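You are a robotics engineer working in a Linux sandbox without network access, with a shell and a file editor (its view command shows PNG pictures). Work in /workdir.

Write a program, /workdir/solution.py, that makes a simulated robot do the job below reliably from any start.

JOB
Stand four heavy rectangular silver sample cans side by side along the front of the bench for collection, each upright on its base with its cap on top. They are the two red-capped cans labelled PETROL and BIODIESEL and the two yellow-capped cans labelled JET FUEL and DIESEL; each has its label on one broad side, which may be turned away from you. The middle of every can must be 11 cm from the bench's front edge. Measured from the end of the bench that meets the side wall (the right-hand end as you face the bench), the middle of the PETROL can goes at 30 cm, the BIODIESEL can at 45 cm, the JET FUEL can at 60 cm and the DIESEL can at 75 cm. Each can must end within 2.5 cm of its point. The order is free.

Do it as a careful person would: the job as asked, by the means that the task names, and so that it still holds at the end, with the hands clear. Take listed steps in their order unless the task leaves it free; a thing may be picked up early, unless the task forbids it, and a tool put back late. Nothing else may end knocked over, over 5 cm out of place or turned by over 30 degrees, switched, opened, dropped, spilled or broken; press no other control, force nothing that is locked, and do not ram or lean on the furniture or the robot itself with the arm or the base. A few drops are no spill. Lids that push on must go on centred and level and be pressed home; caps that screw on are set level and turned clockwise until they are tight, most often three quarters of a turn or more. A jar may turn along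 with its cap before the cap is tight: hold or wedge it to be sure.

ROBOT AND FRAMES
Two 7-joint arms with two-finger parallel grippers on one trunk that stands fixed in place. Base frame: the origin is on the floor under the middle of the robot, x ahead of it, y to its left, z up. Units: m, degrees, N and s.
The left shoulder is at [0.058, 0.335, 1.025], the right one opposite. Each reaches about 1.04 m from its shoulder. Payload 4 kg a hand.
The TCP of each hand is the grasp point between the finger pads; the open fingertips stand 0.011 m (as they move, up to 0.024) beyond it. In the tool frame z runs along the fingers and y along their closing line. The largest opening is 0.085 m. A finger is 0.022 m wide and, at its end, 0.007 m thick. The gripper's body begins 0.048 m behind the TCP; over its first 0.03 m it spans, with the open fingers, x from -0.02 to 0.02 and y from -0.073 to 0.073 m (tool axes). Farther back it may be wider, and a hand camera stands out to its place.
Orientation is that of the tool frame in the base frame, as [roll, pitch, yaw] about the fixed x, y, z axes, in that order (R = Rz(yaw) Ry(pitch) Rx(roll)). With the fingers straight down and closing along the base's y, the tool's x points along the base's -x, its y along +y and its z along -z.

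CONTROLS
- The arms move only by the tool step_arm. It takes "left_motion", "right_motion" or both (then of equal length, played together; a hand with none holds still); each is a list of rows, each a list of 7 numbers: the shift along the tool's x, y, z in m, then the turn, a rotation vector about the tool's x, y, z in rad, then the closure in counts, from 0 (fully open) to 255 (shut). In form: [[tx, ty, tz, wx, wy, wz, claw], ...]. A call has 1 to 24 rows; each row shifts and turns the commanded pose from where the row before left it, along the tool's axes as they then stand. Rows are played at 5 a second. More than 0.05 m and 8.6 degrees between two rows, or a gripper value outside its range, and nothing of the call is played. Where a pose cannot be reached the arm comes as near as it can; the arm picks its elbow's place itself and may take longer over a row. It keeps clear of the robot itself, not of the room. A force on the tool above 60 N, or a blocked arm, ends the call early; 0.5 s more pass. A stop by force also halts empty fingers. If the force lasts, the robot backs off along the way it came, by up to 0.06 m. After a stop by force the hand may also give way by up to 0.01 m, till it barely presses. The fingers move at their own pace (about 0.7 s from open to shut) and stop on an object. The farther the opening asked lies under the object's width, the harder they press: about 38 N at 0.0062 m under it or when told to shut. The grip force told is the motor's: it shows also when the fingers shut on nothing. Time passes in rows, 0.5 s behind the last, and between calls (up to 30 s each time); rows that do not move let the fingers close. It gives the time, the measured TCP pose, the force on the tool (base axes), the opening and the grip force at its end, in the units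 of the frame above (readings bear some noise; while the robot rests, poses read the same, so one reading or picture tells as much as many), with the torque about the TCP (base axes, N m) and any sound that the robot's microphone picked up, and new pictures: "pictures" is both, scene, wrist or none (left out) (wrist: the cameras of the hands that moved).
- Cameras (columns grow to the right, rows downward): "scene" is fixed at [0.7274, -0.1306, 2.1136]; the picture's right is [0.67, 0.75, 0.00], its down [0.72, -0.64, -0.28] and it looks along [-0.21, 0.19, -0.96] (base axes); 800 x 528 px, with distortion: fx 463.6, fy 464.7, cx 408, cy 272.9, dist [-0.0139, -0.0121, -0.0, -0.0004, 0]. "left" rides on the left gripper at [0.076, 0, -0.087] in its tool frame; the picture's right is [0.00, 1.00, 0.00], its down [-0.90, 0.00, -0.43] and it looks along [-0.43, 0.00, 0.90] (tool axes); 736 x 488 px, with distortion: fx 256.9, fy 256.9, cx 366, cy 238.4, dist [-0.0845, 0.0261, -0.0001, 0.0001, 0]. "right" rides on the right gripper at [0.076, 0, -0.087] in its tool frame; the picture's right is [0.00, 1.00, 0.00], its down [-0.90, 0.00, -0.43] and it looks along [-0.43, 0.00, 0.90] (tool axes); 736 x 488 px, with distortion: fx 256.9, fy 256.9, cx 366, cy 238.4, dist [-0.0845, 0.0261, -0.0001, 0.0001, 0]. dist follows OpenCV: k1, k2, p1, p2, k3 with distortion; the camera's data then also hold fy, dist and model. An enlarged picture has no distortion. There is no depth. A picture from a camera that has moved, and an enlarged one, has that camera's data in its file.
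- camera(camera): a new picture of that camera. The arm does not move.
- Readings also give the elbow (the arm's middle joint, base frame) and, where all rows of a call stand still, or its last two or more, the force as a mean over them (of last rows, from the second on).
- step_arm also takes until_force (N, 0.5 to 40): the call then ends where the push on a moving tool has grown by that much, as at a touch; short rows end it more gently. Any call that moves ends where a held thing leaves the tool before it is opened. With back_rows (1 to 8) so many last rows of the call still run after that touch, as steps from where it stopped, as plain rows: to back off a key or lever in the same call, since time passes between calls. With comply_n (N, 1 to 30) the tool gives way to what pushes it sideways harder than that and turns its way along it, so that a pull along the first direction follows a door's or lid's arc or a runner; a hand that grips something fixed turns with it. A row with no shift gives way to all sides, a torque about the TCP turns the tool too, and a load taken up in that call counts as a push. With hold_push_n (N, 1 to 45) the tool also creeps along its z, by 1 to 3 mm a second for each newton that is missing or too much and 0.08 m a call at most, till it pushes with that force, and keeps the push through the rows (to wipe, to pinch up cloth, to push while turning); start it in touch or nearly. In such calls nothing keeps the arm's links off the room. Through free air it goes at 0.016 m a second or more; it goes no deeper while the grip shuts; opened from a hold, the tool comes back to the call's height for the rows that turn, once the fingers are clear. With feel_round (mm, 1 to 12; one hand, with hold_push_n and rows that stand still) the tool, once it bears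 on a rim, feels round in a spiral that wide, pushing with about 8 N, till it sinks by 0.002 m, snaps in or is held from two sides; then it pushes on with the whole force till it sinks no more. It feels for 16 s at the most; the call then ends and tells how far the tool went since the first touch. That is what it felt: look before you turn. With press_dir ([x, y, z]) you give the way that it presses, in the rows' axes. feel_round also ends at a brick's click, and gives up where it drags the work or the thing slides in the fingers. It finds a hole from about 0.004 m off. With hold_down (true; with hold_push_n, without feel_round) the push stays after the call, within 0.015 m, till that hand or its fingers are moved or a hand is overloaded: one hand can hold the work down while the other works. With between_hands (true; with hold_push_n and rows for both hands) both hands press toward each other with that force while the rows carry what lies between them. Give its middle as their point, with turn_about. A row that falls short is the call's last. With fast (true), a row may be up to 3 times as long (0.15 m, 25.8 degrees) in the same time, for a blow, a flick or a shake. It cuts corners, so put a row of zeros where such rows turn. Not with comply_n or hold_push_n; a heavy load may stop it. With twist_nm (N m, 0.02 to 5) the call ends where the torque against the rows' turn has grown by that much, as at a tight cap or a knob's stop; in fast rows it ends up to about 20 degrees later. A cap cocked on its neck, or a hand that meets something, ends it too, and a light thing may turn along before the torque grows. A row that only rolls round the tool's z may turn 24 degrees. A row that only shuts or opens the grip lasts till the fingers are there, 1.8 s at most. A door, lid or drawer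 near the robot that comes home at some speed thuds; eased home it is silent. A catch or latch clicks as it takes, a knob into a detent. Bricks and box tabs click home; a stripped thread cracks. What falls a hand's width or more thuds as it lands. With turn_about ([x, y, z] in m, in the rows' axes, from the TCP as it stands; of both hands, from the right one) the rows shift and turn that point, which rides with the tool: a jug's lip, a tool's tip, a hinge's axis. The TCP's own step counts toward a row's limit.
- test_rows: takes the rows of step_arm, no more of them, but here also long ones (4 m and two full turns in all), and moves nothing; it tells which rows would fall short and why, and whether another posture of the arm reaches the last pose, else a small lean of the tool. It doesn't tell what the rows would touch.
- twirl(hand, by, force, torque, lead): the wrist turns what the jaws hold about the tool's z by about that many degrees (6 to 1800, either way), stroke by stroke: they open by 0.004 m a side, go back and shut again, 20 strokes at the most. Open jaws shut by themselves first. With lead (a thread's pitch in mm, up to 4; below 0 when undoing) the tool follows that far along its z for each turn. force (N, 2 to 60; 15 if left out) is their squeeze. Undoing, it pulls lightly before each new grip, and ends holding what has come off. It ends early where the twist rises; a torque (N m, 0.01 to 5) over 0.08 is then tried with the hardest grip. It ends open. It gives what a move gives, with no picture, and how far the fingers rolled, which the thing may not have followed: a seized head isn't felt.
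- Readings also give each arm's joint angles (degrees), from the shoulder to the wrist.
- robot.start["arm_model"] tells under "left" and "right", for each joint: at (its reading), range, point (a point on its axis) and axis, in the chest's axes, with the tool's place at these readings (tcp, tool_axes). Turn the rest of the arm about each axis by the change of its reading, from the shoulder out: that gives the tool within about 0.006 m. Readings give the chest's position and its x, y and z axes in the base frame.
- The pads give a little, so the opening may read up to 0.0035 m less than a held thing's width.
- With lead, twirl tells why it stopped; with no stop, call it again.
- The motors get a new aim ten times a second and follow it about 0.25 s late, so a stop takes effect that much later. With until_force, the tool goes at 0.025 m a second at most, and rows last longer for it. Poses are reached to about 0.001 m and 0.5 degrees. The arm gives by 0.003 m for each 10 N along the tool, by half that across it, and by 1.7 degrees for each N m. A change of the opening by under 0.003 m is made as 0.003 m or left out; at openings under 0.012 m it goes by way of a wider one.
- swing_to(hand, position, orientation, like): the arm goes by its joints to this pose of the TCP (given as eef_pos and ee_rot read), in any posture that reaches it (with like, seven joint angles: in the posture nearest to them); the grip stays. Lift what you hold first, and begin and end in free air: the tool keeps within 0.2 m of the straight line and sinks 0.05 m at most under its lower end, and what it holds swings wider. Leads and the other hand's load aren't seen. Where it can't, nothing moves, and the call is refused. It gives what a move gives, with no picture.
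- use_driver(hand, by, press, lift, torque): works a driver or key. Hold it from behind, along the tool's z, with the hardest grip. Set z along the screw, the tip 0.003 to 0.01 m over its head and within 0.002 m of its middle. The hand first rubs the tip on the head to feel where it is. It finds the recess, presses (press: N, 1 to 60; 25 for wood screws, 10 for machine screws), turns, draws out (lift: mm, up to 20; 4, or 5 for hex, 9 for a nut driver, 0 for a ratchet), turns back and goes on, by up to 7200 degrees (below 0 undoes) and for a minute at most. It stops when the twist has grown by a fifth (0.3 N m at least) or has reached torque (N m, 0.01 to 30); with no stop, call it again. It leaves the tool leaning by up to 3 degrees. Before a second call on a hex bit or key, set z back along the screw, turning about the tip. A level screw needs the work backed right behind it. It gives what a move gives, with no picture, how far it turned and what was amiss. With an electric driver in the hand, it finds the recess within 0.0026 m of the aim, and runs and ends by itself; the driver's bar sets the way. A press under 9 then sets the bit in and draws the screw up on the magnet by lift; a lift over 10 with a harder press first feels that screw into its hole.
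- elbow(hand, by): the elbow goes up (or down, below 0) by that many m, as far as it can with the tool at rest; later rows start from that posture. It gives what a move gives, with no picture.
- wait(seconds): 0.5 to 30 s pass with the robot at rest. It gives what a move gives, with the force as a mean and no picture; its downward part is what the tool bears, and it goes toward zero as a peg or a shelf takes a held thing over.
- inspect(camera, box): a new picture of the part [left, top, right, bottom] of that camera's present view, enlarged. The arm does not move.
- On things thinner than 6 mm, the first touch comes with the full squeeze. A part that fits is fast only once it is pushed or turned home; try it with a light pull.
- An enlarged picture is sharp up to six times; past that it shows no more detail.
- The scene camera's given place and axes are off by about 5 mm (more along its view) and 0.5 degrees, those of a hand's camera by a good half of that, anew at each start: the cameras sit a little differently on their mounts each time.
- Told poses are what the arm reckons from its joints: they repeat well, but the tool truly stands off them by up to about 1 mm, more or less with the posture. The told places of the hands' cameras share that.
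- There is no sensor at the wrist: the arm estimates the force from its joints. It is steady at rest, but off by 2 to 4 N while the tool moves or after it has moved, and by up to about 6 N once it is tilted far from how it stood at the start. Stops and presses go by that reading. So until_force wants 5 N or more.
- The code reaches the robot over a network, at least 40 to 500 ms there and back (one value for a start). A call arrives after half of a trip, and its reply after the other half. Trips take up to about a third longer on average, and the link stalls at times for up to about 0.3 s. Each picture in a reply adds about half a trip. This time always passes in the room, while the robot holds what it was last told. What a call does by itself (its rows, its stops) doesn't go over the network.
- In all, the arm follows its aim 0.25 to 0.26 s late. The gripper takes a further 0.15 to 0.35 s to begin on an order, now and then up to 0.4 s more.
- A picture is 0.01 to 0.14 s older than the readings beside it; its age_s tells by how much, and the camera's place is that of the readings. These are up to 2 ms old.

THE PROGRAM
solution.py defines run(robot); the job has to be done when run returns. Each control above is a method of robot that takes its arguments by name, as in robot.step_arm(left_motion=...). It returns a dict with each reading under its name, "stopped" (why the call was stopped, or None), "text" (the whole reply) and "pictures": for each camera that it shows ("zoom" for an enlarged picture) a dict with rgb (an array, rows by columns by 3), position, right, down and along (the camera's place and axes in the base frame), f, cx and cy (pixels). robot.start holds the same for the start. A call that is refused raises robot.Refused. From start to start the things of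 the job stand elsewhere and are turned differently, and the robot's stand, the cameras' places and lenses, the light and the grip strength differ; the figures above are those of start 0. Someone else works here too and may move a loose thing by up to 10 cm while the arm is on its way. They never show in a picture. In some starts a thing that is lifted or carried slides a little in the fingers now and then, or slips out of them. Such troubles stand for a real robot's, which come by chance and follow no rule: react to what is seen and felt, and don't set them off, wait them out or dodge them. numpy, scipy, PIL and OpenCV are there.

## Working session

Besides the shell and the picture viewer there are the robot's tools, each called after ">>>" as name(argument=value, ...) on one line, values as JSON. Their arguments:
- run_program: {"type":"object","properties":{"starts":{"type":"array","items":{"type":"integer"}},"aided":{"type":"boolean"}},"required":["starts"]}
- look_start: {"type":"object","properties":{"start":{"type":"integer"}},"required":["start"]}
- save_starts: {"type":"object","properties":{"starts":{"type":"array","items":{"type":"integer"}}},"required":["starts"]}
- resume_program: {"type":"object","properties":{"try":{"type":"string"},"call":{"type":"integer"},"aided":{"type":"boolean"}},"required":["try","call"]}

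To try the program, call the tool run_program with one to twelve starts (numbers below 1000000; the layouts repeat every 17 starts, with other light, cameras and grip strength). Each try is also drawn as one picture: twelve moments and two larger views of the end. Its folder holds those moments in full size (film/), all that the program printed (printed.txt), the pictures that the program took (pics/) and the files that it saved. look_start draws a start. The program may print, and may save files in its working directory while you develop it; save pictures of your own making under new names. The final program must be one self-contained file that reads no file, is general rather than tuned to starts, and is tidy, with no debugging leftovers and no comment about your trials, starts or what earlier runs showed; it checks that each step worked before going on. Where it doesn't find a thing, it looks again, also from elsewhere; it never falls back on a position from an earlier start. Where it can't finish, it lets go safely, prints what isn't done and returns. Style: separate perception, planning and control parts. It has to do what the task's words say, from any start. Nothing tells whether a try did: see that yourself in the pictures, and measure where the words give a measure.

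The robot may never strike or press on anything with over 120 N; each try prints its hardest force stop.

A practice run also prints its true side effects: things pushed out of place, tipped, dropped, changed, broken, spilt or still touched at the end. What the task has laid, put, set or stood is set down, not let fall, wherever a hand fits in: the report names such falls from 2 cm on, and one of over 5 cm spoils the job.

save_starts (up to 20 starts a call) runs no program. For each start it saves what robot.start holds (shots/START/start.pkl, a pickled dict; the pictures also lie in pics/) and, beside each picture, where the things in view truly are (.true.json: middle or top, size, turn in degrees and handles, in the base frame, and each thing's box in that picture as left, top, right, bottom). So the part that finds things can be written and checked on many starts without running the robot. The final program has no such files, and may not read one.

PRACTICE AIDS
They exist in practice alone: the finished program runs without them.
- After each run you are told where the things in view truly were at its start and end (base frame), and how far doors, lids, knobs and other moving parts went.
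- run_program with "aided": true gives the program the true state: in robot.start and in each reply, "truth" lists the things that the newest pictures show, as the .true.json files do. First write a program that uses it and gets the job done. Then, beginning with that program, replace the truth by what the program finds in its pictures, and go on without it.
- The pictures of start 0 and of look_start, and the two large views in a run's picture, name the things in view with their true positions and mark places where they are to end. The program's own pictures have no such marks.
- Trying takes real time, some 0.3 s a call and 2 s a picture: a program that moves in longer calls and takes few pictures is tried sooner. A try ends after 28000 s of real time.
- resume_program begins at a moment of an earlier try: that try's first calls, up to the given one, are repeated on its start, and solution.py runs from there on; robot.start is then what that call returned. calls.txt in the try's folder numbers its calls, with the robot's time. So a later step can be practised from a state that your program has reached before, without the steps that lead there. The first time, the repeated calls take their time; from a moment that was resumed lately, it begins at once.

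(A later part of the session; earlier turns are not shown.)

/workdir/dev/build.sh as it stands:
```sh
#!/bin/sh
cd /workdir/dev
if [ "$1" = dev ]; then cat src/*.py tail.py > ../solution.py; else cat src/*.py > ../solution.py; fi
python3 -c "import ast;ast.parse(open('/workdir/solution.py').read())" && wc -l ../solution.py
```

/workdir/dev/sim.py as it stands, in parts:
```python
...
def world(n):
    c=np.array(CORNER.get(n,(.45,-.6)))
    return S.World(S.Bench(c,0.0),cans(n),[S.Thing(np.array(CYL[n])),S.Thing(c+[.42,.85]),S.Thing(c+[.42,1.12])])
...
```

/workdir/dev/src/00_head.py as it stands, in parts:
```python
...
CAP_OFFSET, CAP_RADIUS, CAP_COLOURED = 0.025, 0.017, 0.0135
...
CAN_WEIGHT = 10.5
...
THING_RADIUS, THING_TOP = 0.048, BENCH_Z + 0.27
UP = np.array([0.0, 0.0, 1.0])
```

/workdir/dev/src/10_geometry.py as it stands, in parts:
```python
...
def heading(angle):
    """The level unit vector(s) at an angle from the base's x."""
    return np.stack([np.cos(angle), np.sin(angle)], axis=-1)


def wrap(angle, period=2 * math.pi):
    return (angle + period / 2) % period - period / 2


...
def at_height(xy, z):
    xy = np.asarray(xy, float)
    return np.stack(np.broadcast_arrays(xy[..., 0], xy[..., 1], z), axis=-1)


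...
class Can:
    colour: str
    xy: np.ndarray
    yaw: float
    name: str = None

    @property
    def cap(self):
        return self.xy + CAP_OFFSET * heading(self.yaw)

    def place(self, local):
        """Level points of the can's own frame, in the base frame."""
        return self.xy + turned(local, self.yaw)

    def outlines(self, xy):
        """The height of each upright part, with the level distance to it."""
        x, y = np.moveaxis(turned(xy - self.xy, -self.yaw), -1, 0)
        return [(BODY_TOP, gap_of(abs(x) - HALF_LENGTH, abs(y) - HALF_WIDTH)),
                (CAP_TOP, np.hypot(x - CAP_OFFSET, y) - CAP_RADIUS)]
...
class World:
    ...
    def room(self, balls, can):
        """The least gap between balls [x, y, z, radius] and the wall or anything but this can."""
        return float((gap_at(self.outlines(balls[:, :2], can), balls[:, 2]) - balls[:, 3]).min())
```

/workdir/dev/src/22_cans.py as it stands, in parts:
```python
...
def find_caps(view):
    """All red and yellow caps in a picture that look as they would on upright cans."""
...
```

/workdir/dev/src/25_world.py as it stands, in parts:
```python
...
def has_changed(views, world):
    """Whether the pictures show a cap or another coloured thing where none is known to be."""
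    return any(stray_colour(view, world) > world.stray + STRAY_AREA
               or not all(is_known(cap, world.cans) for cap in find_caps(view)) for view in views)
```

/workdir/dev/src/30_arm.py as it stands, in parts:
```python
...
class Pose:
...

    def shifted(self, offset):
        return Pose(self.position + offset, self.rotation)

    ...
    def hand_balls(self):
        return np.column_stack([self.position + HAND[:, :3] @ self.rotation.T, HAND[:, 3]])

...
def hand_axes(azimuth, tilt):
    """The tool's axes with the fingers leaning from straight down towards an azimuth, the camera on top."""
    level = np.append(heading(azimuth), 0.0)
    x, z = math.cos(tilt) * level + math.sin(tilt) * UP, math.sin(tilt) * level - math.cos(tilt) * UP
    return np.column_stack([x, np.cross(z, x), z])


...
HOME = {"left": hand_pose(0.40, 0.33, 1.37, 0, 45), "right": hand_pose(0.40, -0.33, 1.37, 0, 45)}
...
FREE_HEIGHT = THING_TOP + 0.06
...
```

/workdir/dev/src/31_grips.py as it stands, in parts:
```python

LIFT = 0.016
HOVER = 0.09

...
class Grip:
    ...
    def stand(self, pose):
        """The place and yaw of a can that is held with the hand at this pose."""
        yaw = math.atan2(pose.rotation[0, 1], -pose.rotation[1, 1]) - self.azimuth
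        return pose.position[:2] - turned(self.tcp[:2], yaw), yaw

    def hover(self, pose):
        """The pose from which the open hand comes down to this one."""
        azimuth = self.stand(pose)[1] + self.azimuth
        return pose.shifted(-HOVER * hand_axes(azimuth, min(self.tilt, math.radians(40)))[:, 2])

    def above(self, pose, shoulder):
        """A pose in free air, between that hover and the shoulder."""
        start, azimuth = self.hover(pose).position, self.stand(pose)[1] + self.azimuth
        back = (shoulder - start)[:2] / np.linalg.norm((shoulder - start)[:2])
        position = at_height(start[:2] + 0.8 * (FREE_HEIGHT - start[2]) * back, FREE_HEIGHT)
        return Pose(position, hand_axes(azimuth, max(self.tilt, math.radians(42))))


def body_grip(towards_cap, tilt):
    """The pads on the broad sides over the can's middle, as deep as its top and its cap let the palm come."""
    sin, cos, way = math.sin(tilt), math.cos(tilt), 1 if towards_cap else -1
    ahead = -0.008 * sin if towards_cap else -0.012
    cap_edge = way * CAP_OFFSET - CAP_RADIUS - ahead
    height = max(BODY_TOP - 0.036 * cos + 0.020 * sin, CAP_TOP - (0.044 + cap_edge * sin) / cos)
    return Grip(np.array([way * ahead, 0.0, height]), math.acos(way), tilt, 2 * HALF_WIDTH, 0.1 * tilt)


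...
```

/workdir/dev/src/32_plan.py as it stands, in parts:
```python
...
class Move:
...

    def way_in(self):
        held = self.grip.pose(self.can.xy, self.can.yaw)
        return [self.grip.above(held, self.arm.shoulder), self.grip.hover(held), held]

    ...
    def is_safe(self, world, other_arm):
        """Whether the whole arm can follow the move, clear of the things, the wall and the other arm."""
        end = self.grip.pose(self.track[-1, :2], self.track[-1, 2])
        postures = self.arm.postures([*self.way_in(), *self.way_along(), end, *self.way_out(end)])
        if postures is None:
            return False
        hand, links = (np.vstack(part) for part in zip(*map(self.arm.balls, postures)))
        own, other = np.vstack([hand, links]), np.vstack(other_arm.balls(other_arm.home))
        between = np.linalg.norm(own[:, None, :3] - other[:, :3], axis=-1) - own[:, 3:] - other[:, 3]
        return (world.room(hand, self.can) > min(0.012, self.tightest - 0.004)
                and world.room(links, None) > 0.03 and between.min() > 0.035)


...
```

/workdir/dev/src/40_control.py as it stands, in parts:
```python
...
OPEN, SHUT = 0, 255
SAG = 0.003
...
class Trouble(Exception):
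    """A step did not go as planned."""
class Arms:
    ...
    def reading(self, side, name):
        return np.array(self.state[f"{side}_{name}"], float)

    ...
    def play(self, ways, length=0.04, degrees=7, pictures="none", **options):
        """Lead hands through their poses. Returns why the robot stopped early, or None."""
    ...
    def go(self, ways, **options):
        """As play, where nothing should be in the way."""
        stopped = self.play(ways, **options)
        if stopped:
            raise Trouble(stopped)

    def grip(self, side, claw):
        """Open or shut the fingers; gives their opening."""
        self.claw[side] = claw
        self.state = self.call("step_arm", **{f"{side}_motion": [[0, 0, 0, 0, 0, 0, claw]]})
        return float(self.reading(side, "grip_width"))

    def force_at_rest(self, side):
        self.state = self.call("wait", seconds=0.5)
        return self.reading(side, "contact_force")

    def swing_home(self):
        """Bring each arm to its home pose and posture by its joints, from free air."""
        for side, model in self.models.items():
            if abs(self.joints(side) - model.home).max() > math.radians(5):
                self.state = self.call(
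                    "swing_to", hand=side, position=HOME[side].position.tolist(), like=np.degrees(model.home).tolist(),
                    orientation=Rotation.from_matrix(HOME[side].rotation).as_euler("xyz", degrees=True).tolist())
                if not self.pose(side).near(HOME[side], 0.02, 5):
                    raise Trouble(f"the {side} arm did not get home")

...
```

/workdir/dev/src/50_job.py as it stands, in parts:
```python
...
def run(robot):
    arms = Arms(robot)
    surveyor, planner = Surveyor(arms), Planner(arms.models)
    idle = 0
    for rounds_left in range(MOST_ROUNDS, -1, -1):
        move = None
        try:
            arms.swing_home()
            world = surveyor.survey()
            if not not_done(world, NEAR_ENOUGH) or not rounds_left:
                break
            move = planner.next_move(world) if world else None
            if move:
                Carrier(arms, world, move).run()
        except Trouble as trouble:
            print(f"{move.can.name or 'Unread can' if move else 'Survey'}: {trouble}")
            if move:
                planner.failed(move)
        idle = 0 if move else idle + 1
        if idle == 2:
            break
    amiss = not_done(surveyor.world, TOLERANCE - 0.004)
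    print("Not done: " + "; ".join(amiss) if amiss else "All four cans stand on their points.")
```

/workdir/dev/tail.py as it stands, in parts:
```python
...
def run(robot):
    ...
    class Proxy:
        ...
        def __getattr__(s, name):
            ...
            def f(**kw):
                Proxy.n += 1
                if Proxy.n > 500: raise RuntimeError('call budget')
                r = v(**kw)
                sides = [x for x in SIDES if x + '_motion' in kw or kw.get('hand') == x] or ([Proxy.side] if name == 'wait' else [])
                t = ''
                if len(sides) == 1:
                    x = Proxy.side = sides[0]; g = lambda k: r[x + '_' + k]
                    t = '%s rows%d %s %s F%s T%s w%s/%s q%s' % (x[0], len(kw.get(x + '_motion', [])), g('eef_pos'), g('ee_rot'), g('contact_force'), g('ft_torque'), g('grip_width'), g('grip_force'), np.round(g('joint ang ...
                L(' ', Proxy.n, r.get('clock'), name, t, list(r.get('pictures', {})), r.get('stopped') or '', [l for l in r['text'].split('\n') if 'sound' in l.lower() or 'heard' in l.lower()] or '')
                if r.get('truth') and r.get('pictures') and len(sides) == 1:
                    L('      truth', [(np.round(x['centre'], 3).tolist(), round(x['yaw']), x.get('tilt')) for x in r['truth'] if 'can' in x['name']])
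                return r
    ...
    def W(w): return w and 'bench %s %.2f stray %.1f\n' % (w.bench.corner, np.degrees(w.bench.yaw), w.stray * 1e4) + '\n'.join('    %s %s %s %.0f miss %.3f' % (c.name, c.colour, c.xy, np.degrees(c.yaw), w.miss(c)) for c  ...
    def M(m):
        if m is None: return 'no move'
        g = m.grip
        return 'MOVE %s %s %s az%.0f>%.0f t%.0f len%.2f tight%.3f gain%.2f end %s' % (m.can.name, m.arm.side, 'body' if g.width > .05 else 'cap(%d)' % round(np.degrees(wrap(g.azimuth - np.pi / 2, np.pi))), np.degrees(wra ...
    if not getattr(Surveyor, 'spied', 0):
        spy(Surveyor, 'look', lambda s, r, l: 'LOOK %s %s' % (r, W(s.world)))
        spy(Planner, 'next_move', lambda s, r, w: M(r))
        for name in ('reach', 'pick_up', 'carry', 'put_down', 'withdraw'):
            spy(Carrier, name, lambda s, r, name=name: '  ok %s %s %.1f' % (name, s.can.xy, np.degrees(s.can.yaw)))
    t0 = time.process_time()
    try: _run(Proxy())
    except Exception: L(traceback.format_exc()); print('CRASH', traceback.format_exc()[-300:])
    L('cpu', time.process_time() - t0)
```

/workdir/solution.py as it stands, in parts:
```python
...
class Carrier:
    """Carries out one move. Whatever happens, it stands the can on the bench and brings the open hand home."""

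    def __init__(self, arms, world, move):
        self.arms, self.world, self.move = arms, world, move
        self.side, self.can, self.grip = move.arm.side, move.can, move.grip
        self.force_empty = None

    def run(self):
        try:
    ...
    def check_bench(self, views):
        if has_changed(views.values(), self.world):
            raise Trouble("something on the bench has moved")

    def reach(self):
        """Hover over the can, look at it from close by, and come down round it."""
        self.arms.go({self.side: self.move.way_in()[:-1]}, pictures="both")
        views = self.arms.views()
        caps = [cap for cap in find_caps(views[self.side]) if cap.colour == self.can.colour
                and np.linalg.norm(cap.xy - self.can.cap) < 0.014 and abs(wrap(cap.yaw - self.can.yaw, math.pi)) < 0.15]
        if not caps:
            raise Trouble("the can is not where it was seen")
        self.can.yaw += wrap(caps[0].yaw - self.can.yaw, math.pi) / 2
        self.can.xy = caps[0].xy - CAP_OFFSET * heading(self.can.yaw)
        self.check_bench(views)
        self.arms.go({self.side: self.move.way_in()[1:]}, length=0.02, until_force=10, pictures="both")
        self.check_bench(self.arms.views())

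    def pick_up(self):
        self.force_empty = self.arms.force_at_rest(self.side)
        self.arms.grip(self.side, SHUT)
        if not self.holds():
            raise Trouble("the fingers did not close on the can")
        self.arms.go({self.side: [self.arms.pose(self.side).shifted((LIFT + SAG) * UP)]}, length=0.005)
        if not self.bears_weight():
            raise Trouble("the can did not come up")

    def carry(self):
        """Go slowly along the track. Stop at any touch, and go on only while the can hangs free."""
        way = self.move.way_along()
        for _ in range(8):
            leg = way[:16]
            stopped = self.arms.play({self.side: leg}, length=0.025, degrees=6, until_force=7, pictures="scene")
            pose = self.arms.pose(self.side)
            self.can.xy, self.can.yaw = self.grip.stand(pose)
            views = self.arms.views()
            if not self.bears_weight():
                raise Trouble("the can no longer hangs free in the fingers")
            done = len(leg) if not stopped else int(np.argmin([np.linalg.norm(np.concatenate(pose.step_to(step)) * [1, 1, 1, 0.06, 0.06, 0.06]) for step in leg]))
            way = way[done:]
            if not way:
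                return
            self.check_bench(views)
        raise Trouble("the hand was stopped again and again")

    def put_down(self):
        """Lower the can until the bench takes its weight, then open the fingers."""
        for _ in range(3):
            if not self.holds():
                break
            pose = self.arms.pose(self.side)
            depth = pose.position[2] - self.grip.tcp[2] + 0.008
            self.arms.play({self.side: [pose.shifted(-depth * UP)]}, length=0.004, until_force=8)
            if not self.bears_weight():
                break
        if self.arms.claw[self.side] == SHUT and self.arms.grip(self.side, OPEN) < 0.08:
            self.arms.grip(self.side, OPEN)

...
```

View /workdir/runs/010_start0/film.png

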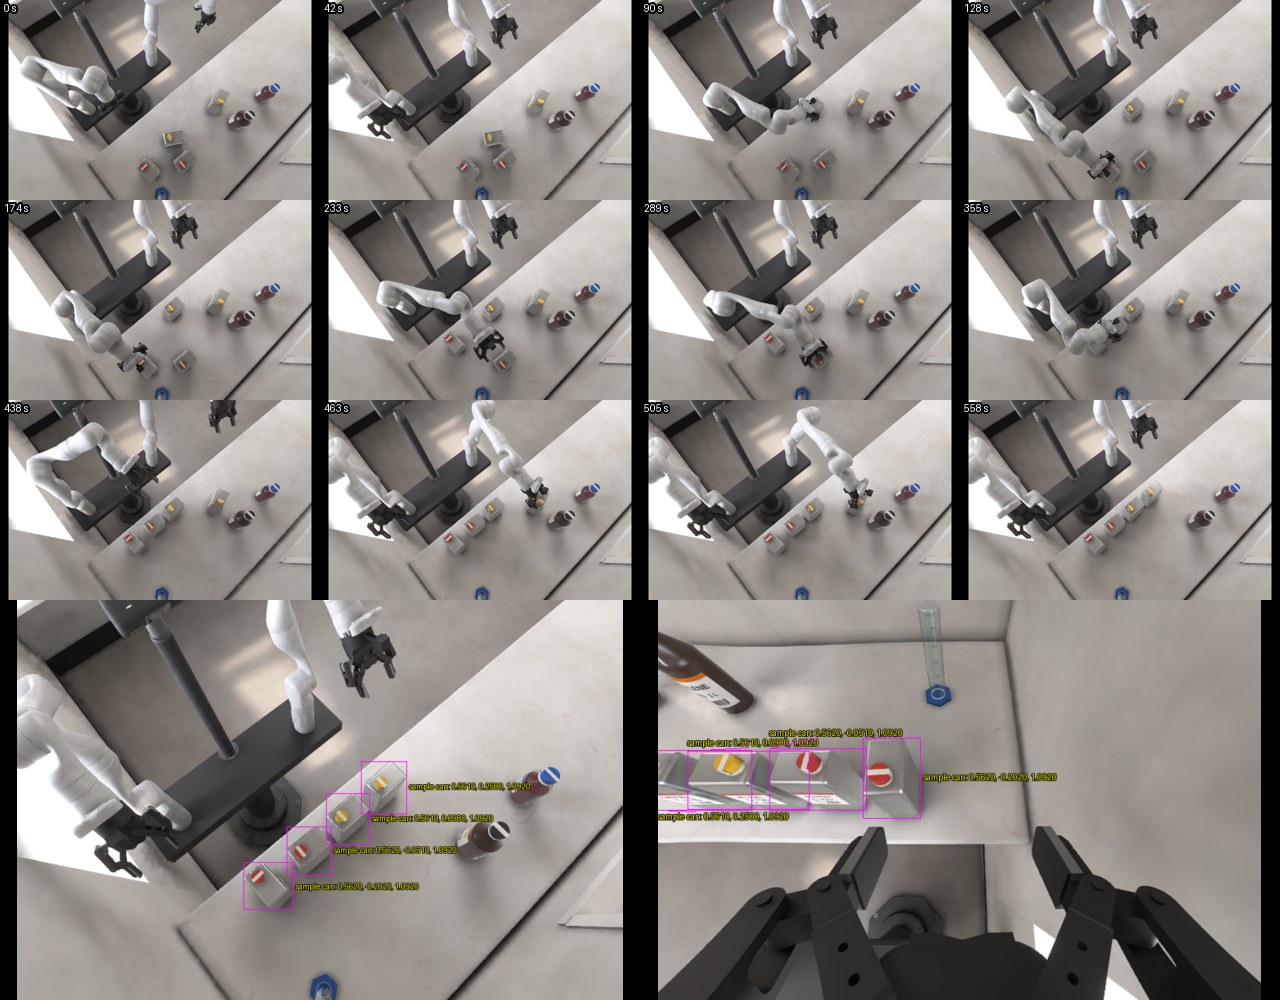

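```bash
cd /workdir/dev; cat > src/42_carry.py <<'EOF'


class Slip(Trouble):
    """The can has slid in the fingers or left them, and is on the bench."""


class Carrier:
    """Carries out one move. Whatever happens, it stands the can on the bench and brings the open hand home."""

    def __init__(self, arms, world, move):
        self.arms, self.world, self.move = arms, world, move
        self.side, self.can, self.grip = move.arm.side, move.can, move.grip
        self.track = move.track[1:]
        self.force_empty = None

    def run(self):
        try:
            self.arms.go({self.side: self.move.way_in()[:-1]}, pictures="both")
            self.look_closely()
            for _ in range(5):
                if self.take_along():
                    return
                self.look_closely()
            raise Trouble("the can slipped again and again")
        finally:
            self.withdraw()

    def take_along(self):
        """From hovering over the can to hovering over it again. Returns whether it got to the track's end."""
        try:
            self.reach_down()
            self.pick_up()
            self.carry()
        except Slip as slip:
            print(f"{self.can}: {slip}")
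        finally:
            self.put_down()
            self.rise()
        return len(self.track) == 0

    def holds(self):
        return (self.arms.claw[self.side] == SHUT
                and abs(self.arms.reading(self.side, "grip_width") - self.grip.width) < 0.006)

    def hangs_free(self):
        load = self.arms.force_at_rest(self.side) - self.force_empty
        return self.holds() and -load[2] > 0.6 * CAN_WEIGHT

    def check_bench(self, views):
        if has_changed(views.values(), self.world):
            raise Trouble("something on the bench has moved")

    def look_closely(self):
        """Take the can's exact place from the hovering hand's picture."""
        views, can = self.arms.views(), self.can
        caps = [cap for cap in find_caps(views[self.side]) if cap.colour == can.colour
                and np.linalg.norm(cap.xy - can.cap) < 0.016 and abs(wrap(cap.yaw - can.yaw, math.pi)) < 0.15]
        if not caps:
            raise Trouble("the can is not where it was seen")
        can.yaw += wrap(caps[0].yaw - can.yaw, math.pi)
        can.xy = caps[0].xy - CAP_OFFSET * heading(can.yaw)
        if self.world.room(self.move.way_in()[-1].hand_balls(), can) < 0.001:
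            raise Trouble("there is no room for the fingers")
        self.check_bench(views)

    def reach_down(self):
        self.arms.go({self.side: self.move.way_in()[1:]}, length=0.02, until_force=10, pictures="both")
        self.check_bench(self.arms.views())

    def pick_up(self):
        self.force_empty = self.arms.force_at_rest(self.side)
        self.arms.grip(self.side, SHUT)
        if not self.holds():
            raise Trouble("the fingers did not close on the can")
        self.arms.play({self.side: [self.arms.pose(self.side).shifted((LIFT + SAG) * UP)]}, length=0.005)
        if not self.hangs_free():
            raise Slip("the can did not come up")

    def carry(self):
        """Go slowly along the track, leg by leg. Stop at any touch, and go on only while the can hangs free."""
        for _ in range(10):
            leg = self.track[:16]
            stopped = self.arms.play({self.side: [self.grip.pose(stand[:2], stand[2], LIFT) for stand in leg]},
                                     length=0.025, degrees=6, until_force=7, pictures="scene")
            views = self.arms.views()
            self.can.xy, self.can.yaw = self.grip.stand(self.arms.pose(self.side))
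            apart = np.hypot(np.linalg.norm(leg[:, :2] - self.can.xy, axis=1), 0.06 * wrap(leg[:, 2] - self.can.yaw))
            self.track = self.track[apart.argmin() + (apart.min() < 0.005) if stopped else len(leg):]
            if not self.hangs_free():
                raise Slip("the can no longer hangs free in the fingers")
            if len(self.track) == 0:
                return
            self.check_bench(views)
        raise Trouble("the hand was stopped again and again")

    def put_down(self):
        """Lower the can until the bench takes its weight, then open the fingers."""
        for _ in range(3):
            pose = self.arms.pose(self.side)
            height = pose.position[2] - self.grip.tcp[2]
            if not self.holds() or height < 0.005 or not self.hangs_free():
                break
            self.arms.play({self.side: [pose.shifted(-(height + 0.008) * UP)]}, length=0.004, until_force=8)
        if self.arms.claw[self.side] == SHUT and self.arms.grip(self.side, OPEN) < 0.08:
            self.arms.grip(self.side, OPEN)

    def rise(self):
        """Draw the open fingers back off the can, with pictures if it has to be taken again."""
        hover = self.grip.hover(self.arms.pose(self.side))
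        self.arms.go({self.side: [hover]}, length=0.015, pictures="both" if len(self.track) else "none")

    def withdraw(self):
        self.arms.go({self.side: [self.grip.above(self.arms.pose(self.side), self.move.arm.shoulder), HOME[self.side]]})
        self.arms.swing_home()
EOF
python3 - <<'EOF'
p='src/31_grips.py'; s=open(p).read()
a=s.index('    def hover(self, pose):'); b=s.index('def body_grip')
s=s[:a]+'''    def hover(self, pose):
        """The pose from which the open hand comes down to this one, or to which it goes back."""
        way_down = hand_axes(pose.azimuth, min(self.tilt, math.radians(40)))[:, 2]
        return pose.shifted(way_down * (self.tcp[2] + HOVER - pose.position[2]) / way_down[2])

    def above(self, pose, shoulder):
        """A pose in free air, between a hovering hand and the shoulder."""
        back, rise = (shoulder - pose.position)[:2], max(FREE_HEIGHT - pose.position[2], 0.0)
        position = pose.position + rise * at_height(0.8 * back / np.linalg.norm(back), 1.0)
        return Pose(position, hand_axes(pose.azimuth, max(self.tilt, math.radians(42))))


'''+s[b:]
s=s.replace("yaw = math.atan2(pose.rotation[0, 1], -pose.rotation[1, 1]) - self.azimuth","yaw = pose.azimuth - self.azimuth")
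s=s.replace("LIFT = 0.016\nHOVER = 0.09","# How high a can is carried over the bench, and how high the hand hovers over its grip.\nLIFT, HOVER = 0.014, 0.075")
open(p,'w').write(s)
p='src/30_arm.py'; s=open(p).read()
s=s.replace('''    def shifted(self, offset):''','''    @property
    def azimuth(self):
        return math.atan2(self.rotation[0, 1], -self.rotation[1, 1])

    def shifted(self, offset):''')
open(p,'w').write(s)
p='src/32_plan.py'; s=open(p).read()
a=s.index('    def way_in(self):'); b=s.index('        if postures is None:')
s=s[:a]+'''    def way_to(self, xy, yaw):
        """From free air down to the grip on the can, if it stands here."""
        held = self.grip.pose(xy, yaw)
        return [self.grip.above(self.grip.hover(held), self.arm.shoulder), self.grip.hover(held), held]

    def way_in(self):
        return self.way_to(self.can.xy, self.can.yaw)

    def is_safe(self, world, other_arm):
        """Whether the whole arm can follow the move, clear of the things, the wall and the other arm."""
        along = [self.grip.pose(stand[:2], stand[2], LIFT) for stand in self.track]
        way_out = self.way_to(self.track[-1, :2], self.track[-1, 2])[::-1]
        postures = self.arm.postures([*self.way_in(), *along, *way_out, HOME[self.arm.side]])
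'''+s[b:]
open(p,'w').write(s)
p='src/10_geometry.py'; s=open(p).read()
s=s.replace('''    @property
    def cap(self):''','''    def __str__(self):
        return self.name or f"A can with a {self.colour} cap"

    @property
    def cap(self):''')
open(p,'w').write(s)
p='src/50_job.py'; s=open(p).read()
s=s.replace('''print(f"{move.can.name or 'Unread can' if move else 'Survey'}: {trouble}")''','''print(f"{move.can if move else 'Survey'}: {trouble}")''')
open(p,'w').write(s)
p='src/40_control.py'; s=open(p).read()
s=s.replace('''        """Bring each arm to its home pose and posture by its joints, from free air."""
        for side, model in self.models.items():
''','''        """Bring each arm up into free air, and from there by its joints to its home pose and posture."""
        for side, model in self.models.items():
            rise = THING_TOP + 0.03 - self.pose(side).position[2]
            if rise > 0:
                self.play({side: [self.pose(side).shifted(rise * UP)]})
''')
open(p,'w').write(s)
p='tail.py'; s=open(p).read()
s=s.replace("('reach', 'pick_up', 'carry', 'put_down', 'withdraw')","('look_closely', 'reach_down', 'pick_up', 'carry')")
s=s.replace("F%s T%s w%s/%s q%s'","F%s w%s/%s q%s'").replace(" g('ft_torque'),","").replace("r.get('stopped') or ''","(r.get('stopped') or '')[:90]")
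open(p,'w').write(s)
EOF
cat > score.py <<'EOF'
import sys,re,glob,json,numpy as np
EOF
./build.sh dev; timeout 200 python3 sim.py 11 14; ls ../runs/010_start0; cat ../runs/010_start0/printed.txt
```

```text
1396 ../solution.py
11
   PETROL r body az5>5 t30 len0.17 tight0.048 gain1.07 miss 0.000 5.2s
   JET FUEL r body az60>90 t50 len0.17 tight0.019 gain1.02 miss 0.000 3.9s
   BIODIESEL l cap(0) az-2>-2 t65 len0.38 tight0.034 gain1.20 miss 0.000 2.7s
   DIESEL l cap(0) az20>0 t45 len0.18 tight0.025 gain0.86 miss 0.000 1.4s
14
   DIESEL l body az-70>-80 t50 len0.11 tight0.061 gain0.97 miss 0.000 6.5s
   JET FUEL l cap(0) az-30>0 t45 len0.14 tight0.028 gain0.83 miss 0.000 4.4s
   PETROL r body az5>5 t30 len0.21 tight0.052 gain1.11 miss 0.000 3.5s
   BIODIESEL l cap(0) az-2>-2 t65 len0.34 tight0.034 gain1.16 miss 0.000 1.3s
calls.txt
film
film.png
log.txt
pics
printed.txt
solution.py
PETROL: the can no longer hangs free in the fingers
BIODIESEL: the can no longer hangs free in the fingers
BIODIESEL: the can no longer hangs free in the fingers
BIODIESEL: the can did not come up
DIESEL: stopped in row 4 (left hand): the held thing left the tool; the commanded pose is now the measured one
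All four cans stand on their points.
```

>>> run_program(starts=[45,48,42,38,33,18], aided=true)

```text
start 45: the program ran to its end; ended at 342 s after 95 calls; force stops 0; side effects: none; picture: runs/011_start45/film.png
truly, at the start (base frame, m): sample can middle [0.766, 0.23, 1.092], turned -70.0 degrees; sample can middle [0.777, -0.285, 1.092], turned -175.0 degrees; sample can middle [0.753, 0.082, 1.092], turned -120.0 degrees; sample can middle [0.883, 0.07, 1.092], turned -92.0 degrees
truly, at the end (base frame, m): sample can middle [0.61, 0.151, 1.092], turned -90.0 degrees; sample can middle [0.611, -0.301, 1.092], turned -175.0 degrees; sample can middle [0.61, 0.001, 1.092], turned -90.0 degrees; sample can middle [0.609, -0.15, 1.092], turned -93.0 degrees
All four cans stand on their points.

start 48: the program ran to its end; ended at 323 s after 97 calls; force stops 0; side effects: none; picture: runs/011_start48/film.png
truly, at the start (base frame, m): sample can middle [0.718, 0.173, 1.092], turned -70.0 degrees; sample can middle [0.744, -0.136, 1.092], turned -175.0 degrees; sample can middle [0.742, -0.008, 1.092], turned -120.0 degrees; sample can middle [0.873, 0.029, 1.092], turned -92.0 degrees
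truly, at the end (base frame, m): sample can middle [0.61, 0.144, 1.092], turned -80.0 degrees; sample can middle [0.61, -0.302, 1.092], turned -175.0 degrees; sample can middle [0.61, -0.003, 1.092], turned -90.0 degrees; sample can middle [0.612, -0.153, 1.092], turned -92.0 degrees
All four cans stand on their points.

start 42: the program ran to its end; ended at 305 s after 95 calls; force stops 0; side effects: none; picture: runs/011_start42/film.png
truly, at the start (base frame, m): sample can middle [0.538, 0.316, 1.092], turned -70.0 degrees; sample can middle [0.55, -0.244, 1.092], turned -175.0 degrees; sample can middle [0.492, 0.084, 1.092], turned -120.0 degrees; sample can middle [0.704, 0.113, 1.092], turned -92.0 degrees; measuring cylinder middle [0.697, -0.171, 1.12], turned -82.0 degrees
truly, at the end (base frame, m): sample can middle [0.559, 0.257, 1.092], turned -89.0 degrees; sample can middle [0.562, -0.2, 1.092], turned -175.0 degrees; sample can middle [0.56, 0.1, 1.092], turned -89.0 degrees; sample can middle [0.561, -0.05, 1.092], turned -92.0 degrees; measuring cylinder middle [0.697, -0.171, 1.12], turned -82.0 degrees
All four cans stand on their points.

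start 38: the program ran to its end; ended at 435 s after 135 calls; force stops 0; side effects: none; picture: runs/011_start38/film.png
truly, at the start (base frame, m): sample can middle [0.557, 0.322, 1.092], turned -70.0 degrees; sample can middle [0.554, -0.218, 1.092], turned -175.0 degrees; sample can middle [0.577, -0.033, 1.092], turned -120.0 degrees; sample can middle [0.711, -0.052, 1.092], turned -92.0 degrees; measuring cylinder middle [0.703, -0.271, 1.12], turned -82.0 degrees
truly, at the end (base frame, m): sample can middle [0.561, 0.149, 1.092], turned -90.0 degrees; sample can middle [0.559, -0.3, 1.092], turned -175.0 degrees; sample can middle [0.56, 0.001, 1.092], turned -90.0 degrees; sample can middle [0.559, -0.151, 1.092], turned -91.0 degrees; measuring cylinder middle [0.703, -0.271, 1.12], turned -82.0 degrees
All four cans stand on their points.

start 33: the program ran to its end; ended at 437 s after 142 calls; force stops 0; side effects: none; picture: runs/011_start33/film.png
truly, at the start (base frame, m): sample can middle [0.759, 0.245, 1.092], turned -70.0 degrees; sample can middle [0.734, -0.17, 1.092], turned -175.0 degrees; sample can middle [0.74, 0.064, 1.092], turned -120.0 degrees; sample can middle [0.88, 0.079, 1.092], turned -92.0 degrees
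truly, at the end (base frame, m): sample can middle [0.562, 0.151, 1.092], turned -89.0 degrees; sample can middle [0.564, -0.3, 1.092], turned -175.0 degrees; sample can middle [0.561, 0.0, 1.092], turned -90.0 degrees; sample can middle [0.561, -0.15, 1.092], turned -92.0 degrees
JET FUEL: the can no longer hangs free in the fingers
JET FUEL: the can did not come up
BIODIESEL: the can no longer hangs free in the fingers
BIODIESEL: the can no longer hangs free in the fingers
BIODIESEL: the can did not come up
All four cans stand on their points.

start 18: the program ran to its end; ended at 295 s after 96 calls; force stops 0; side effects: none; picture: runs/011_start18/film.png
truly, at the start (base frame, m): sample can middle [0.673, 0.307, 1.092], turned -70.0 degrees; sample can middle [0.704, -0.166, 1.092], turned -175.0 degrees; sample can middle [0.663, -0.002, 1.092], turned -120.0 degrees; sample can middle [0.787, 0.025, 1.092], turned -92.0 degrees
truly, at the end (base frame, m): sample can middle [0.609, 0.201, 1.092], turned -90.0 degrees; sample can middle [0.609, -0.248, 1.092], turned -175.0 degrees; sample can middle [0.61, 0.054, 1.092], turned -90.0 degrees; sample can middle [0.61, -0.099, 1.092], turned -92.0 degrees
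All four cans stand on their points.
```

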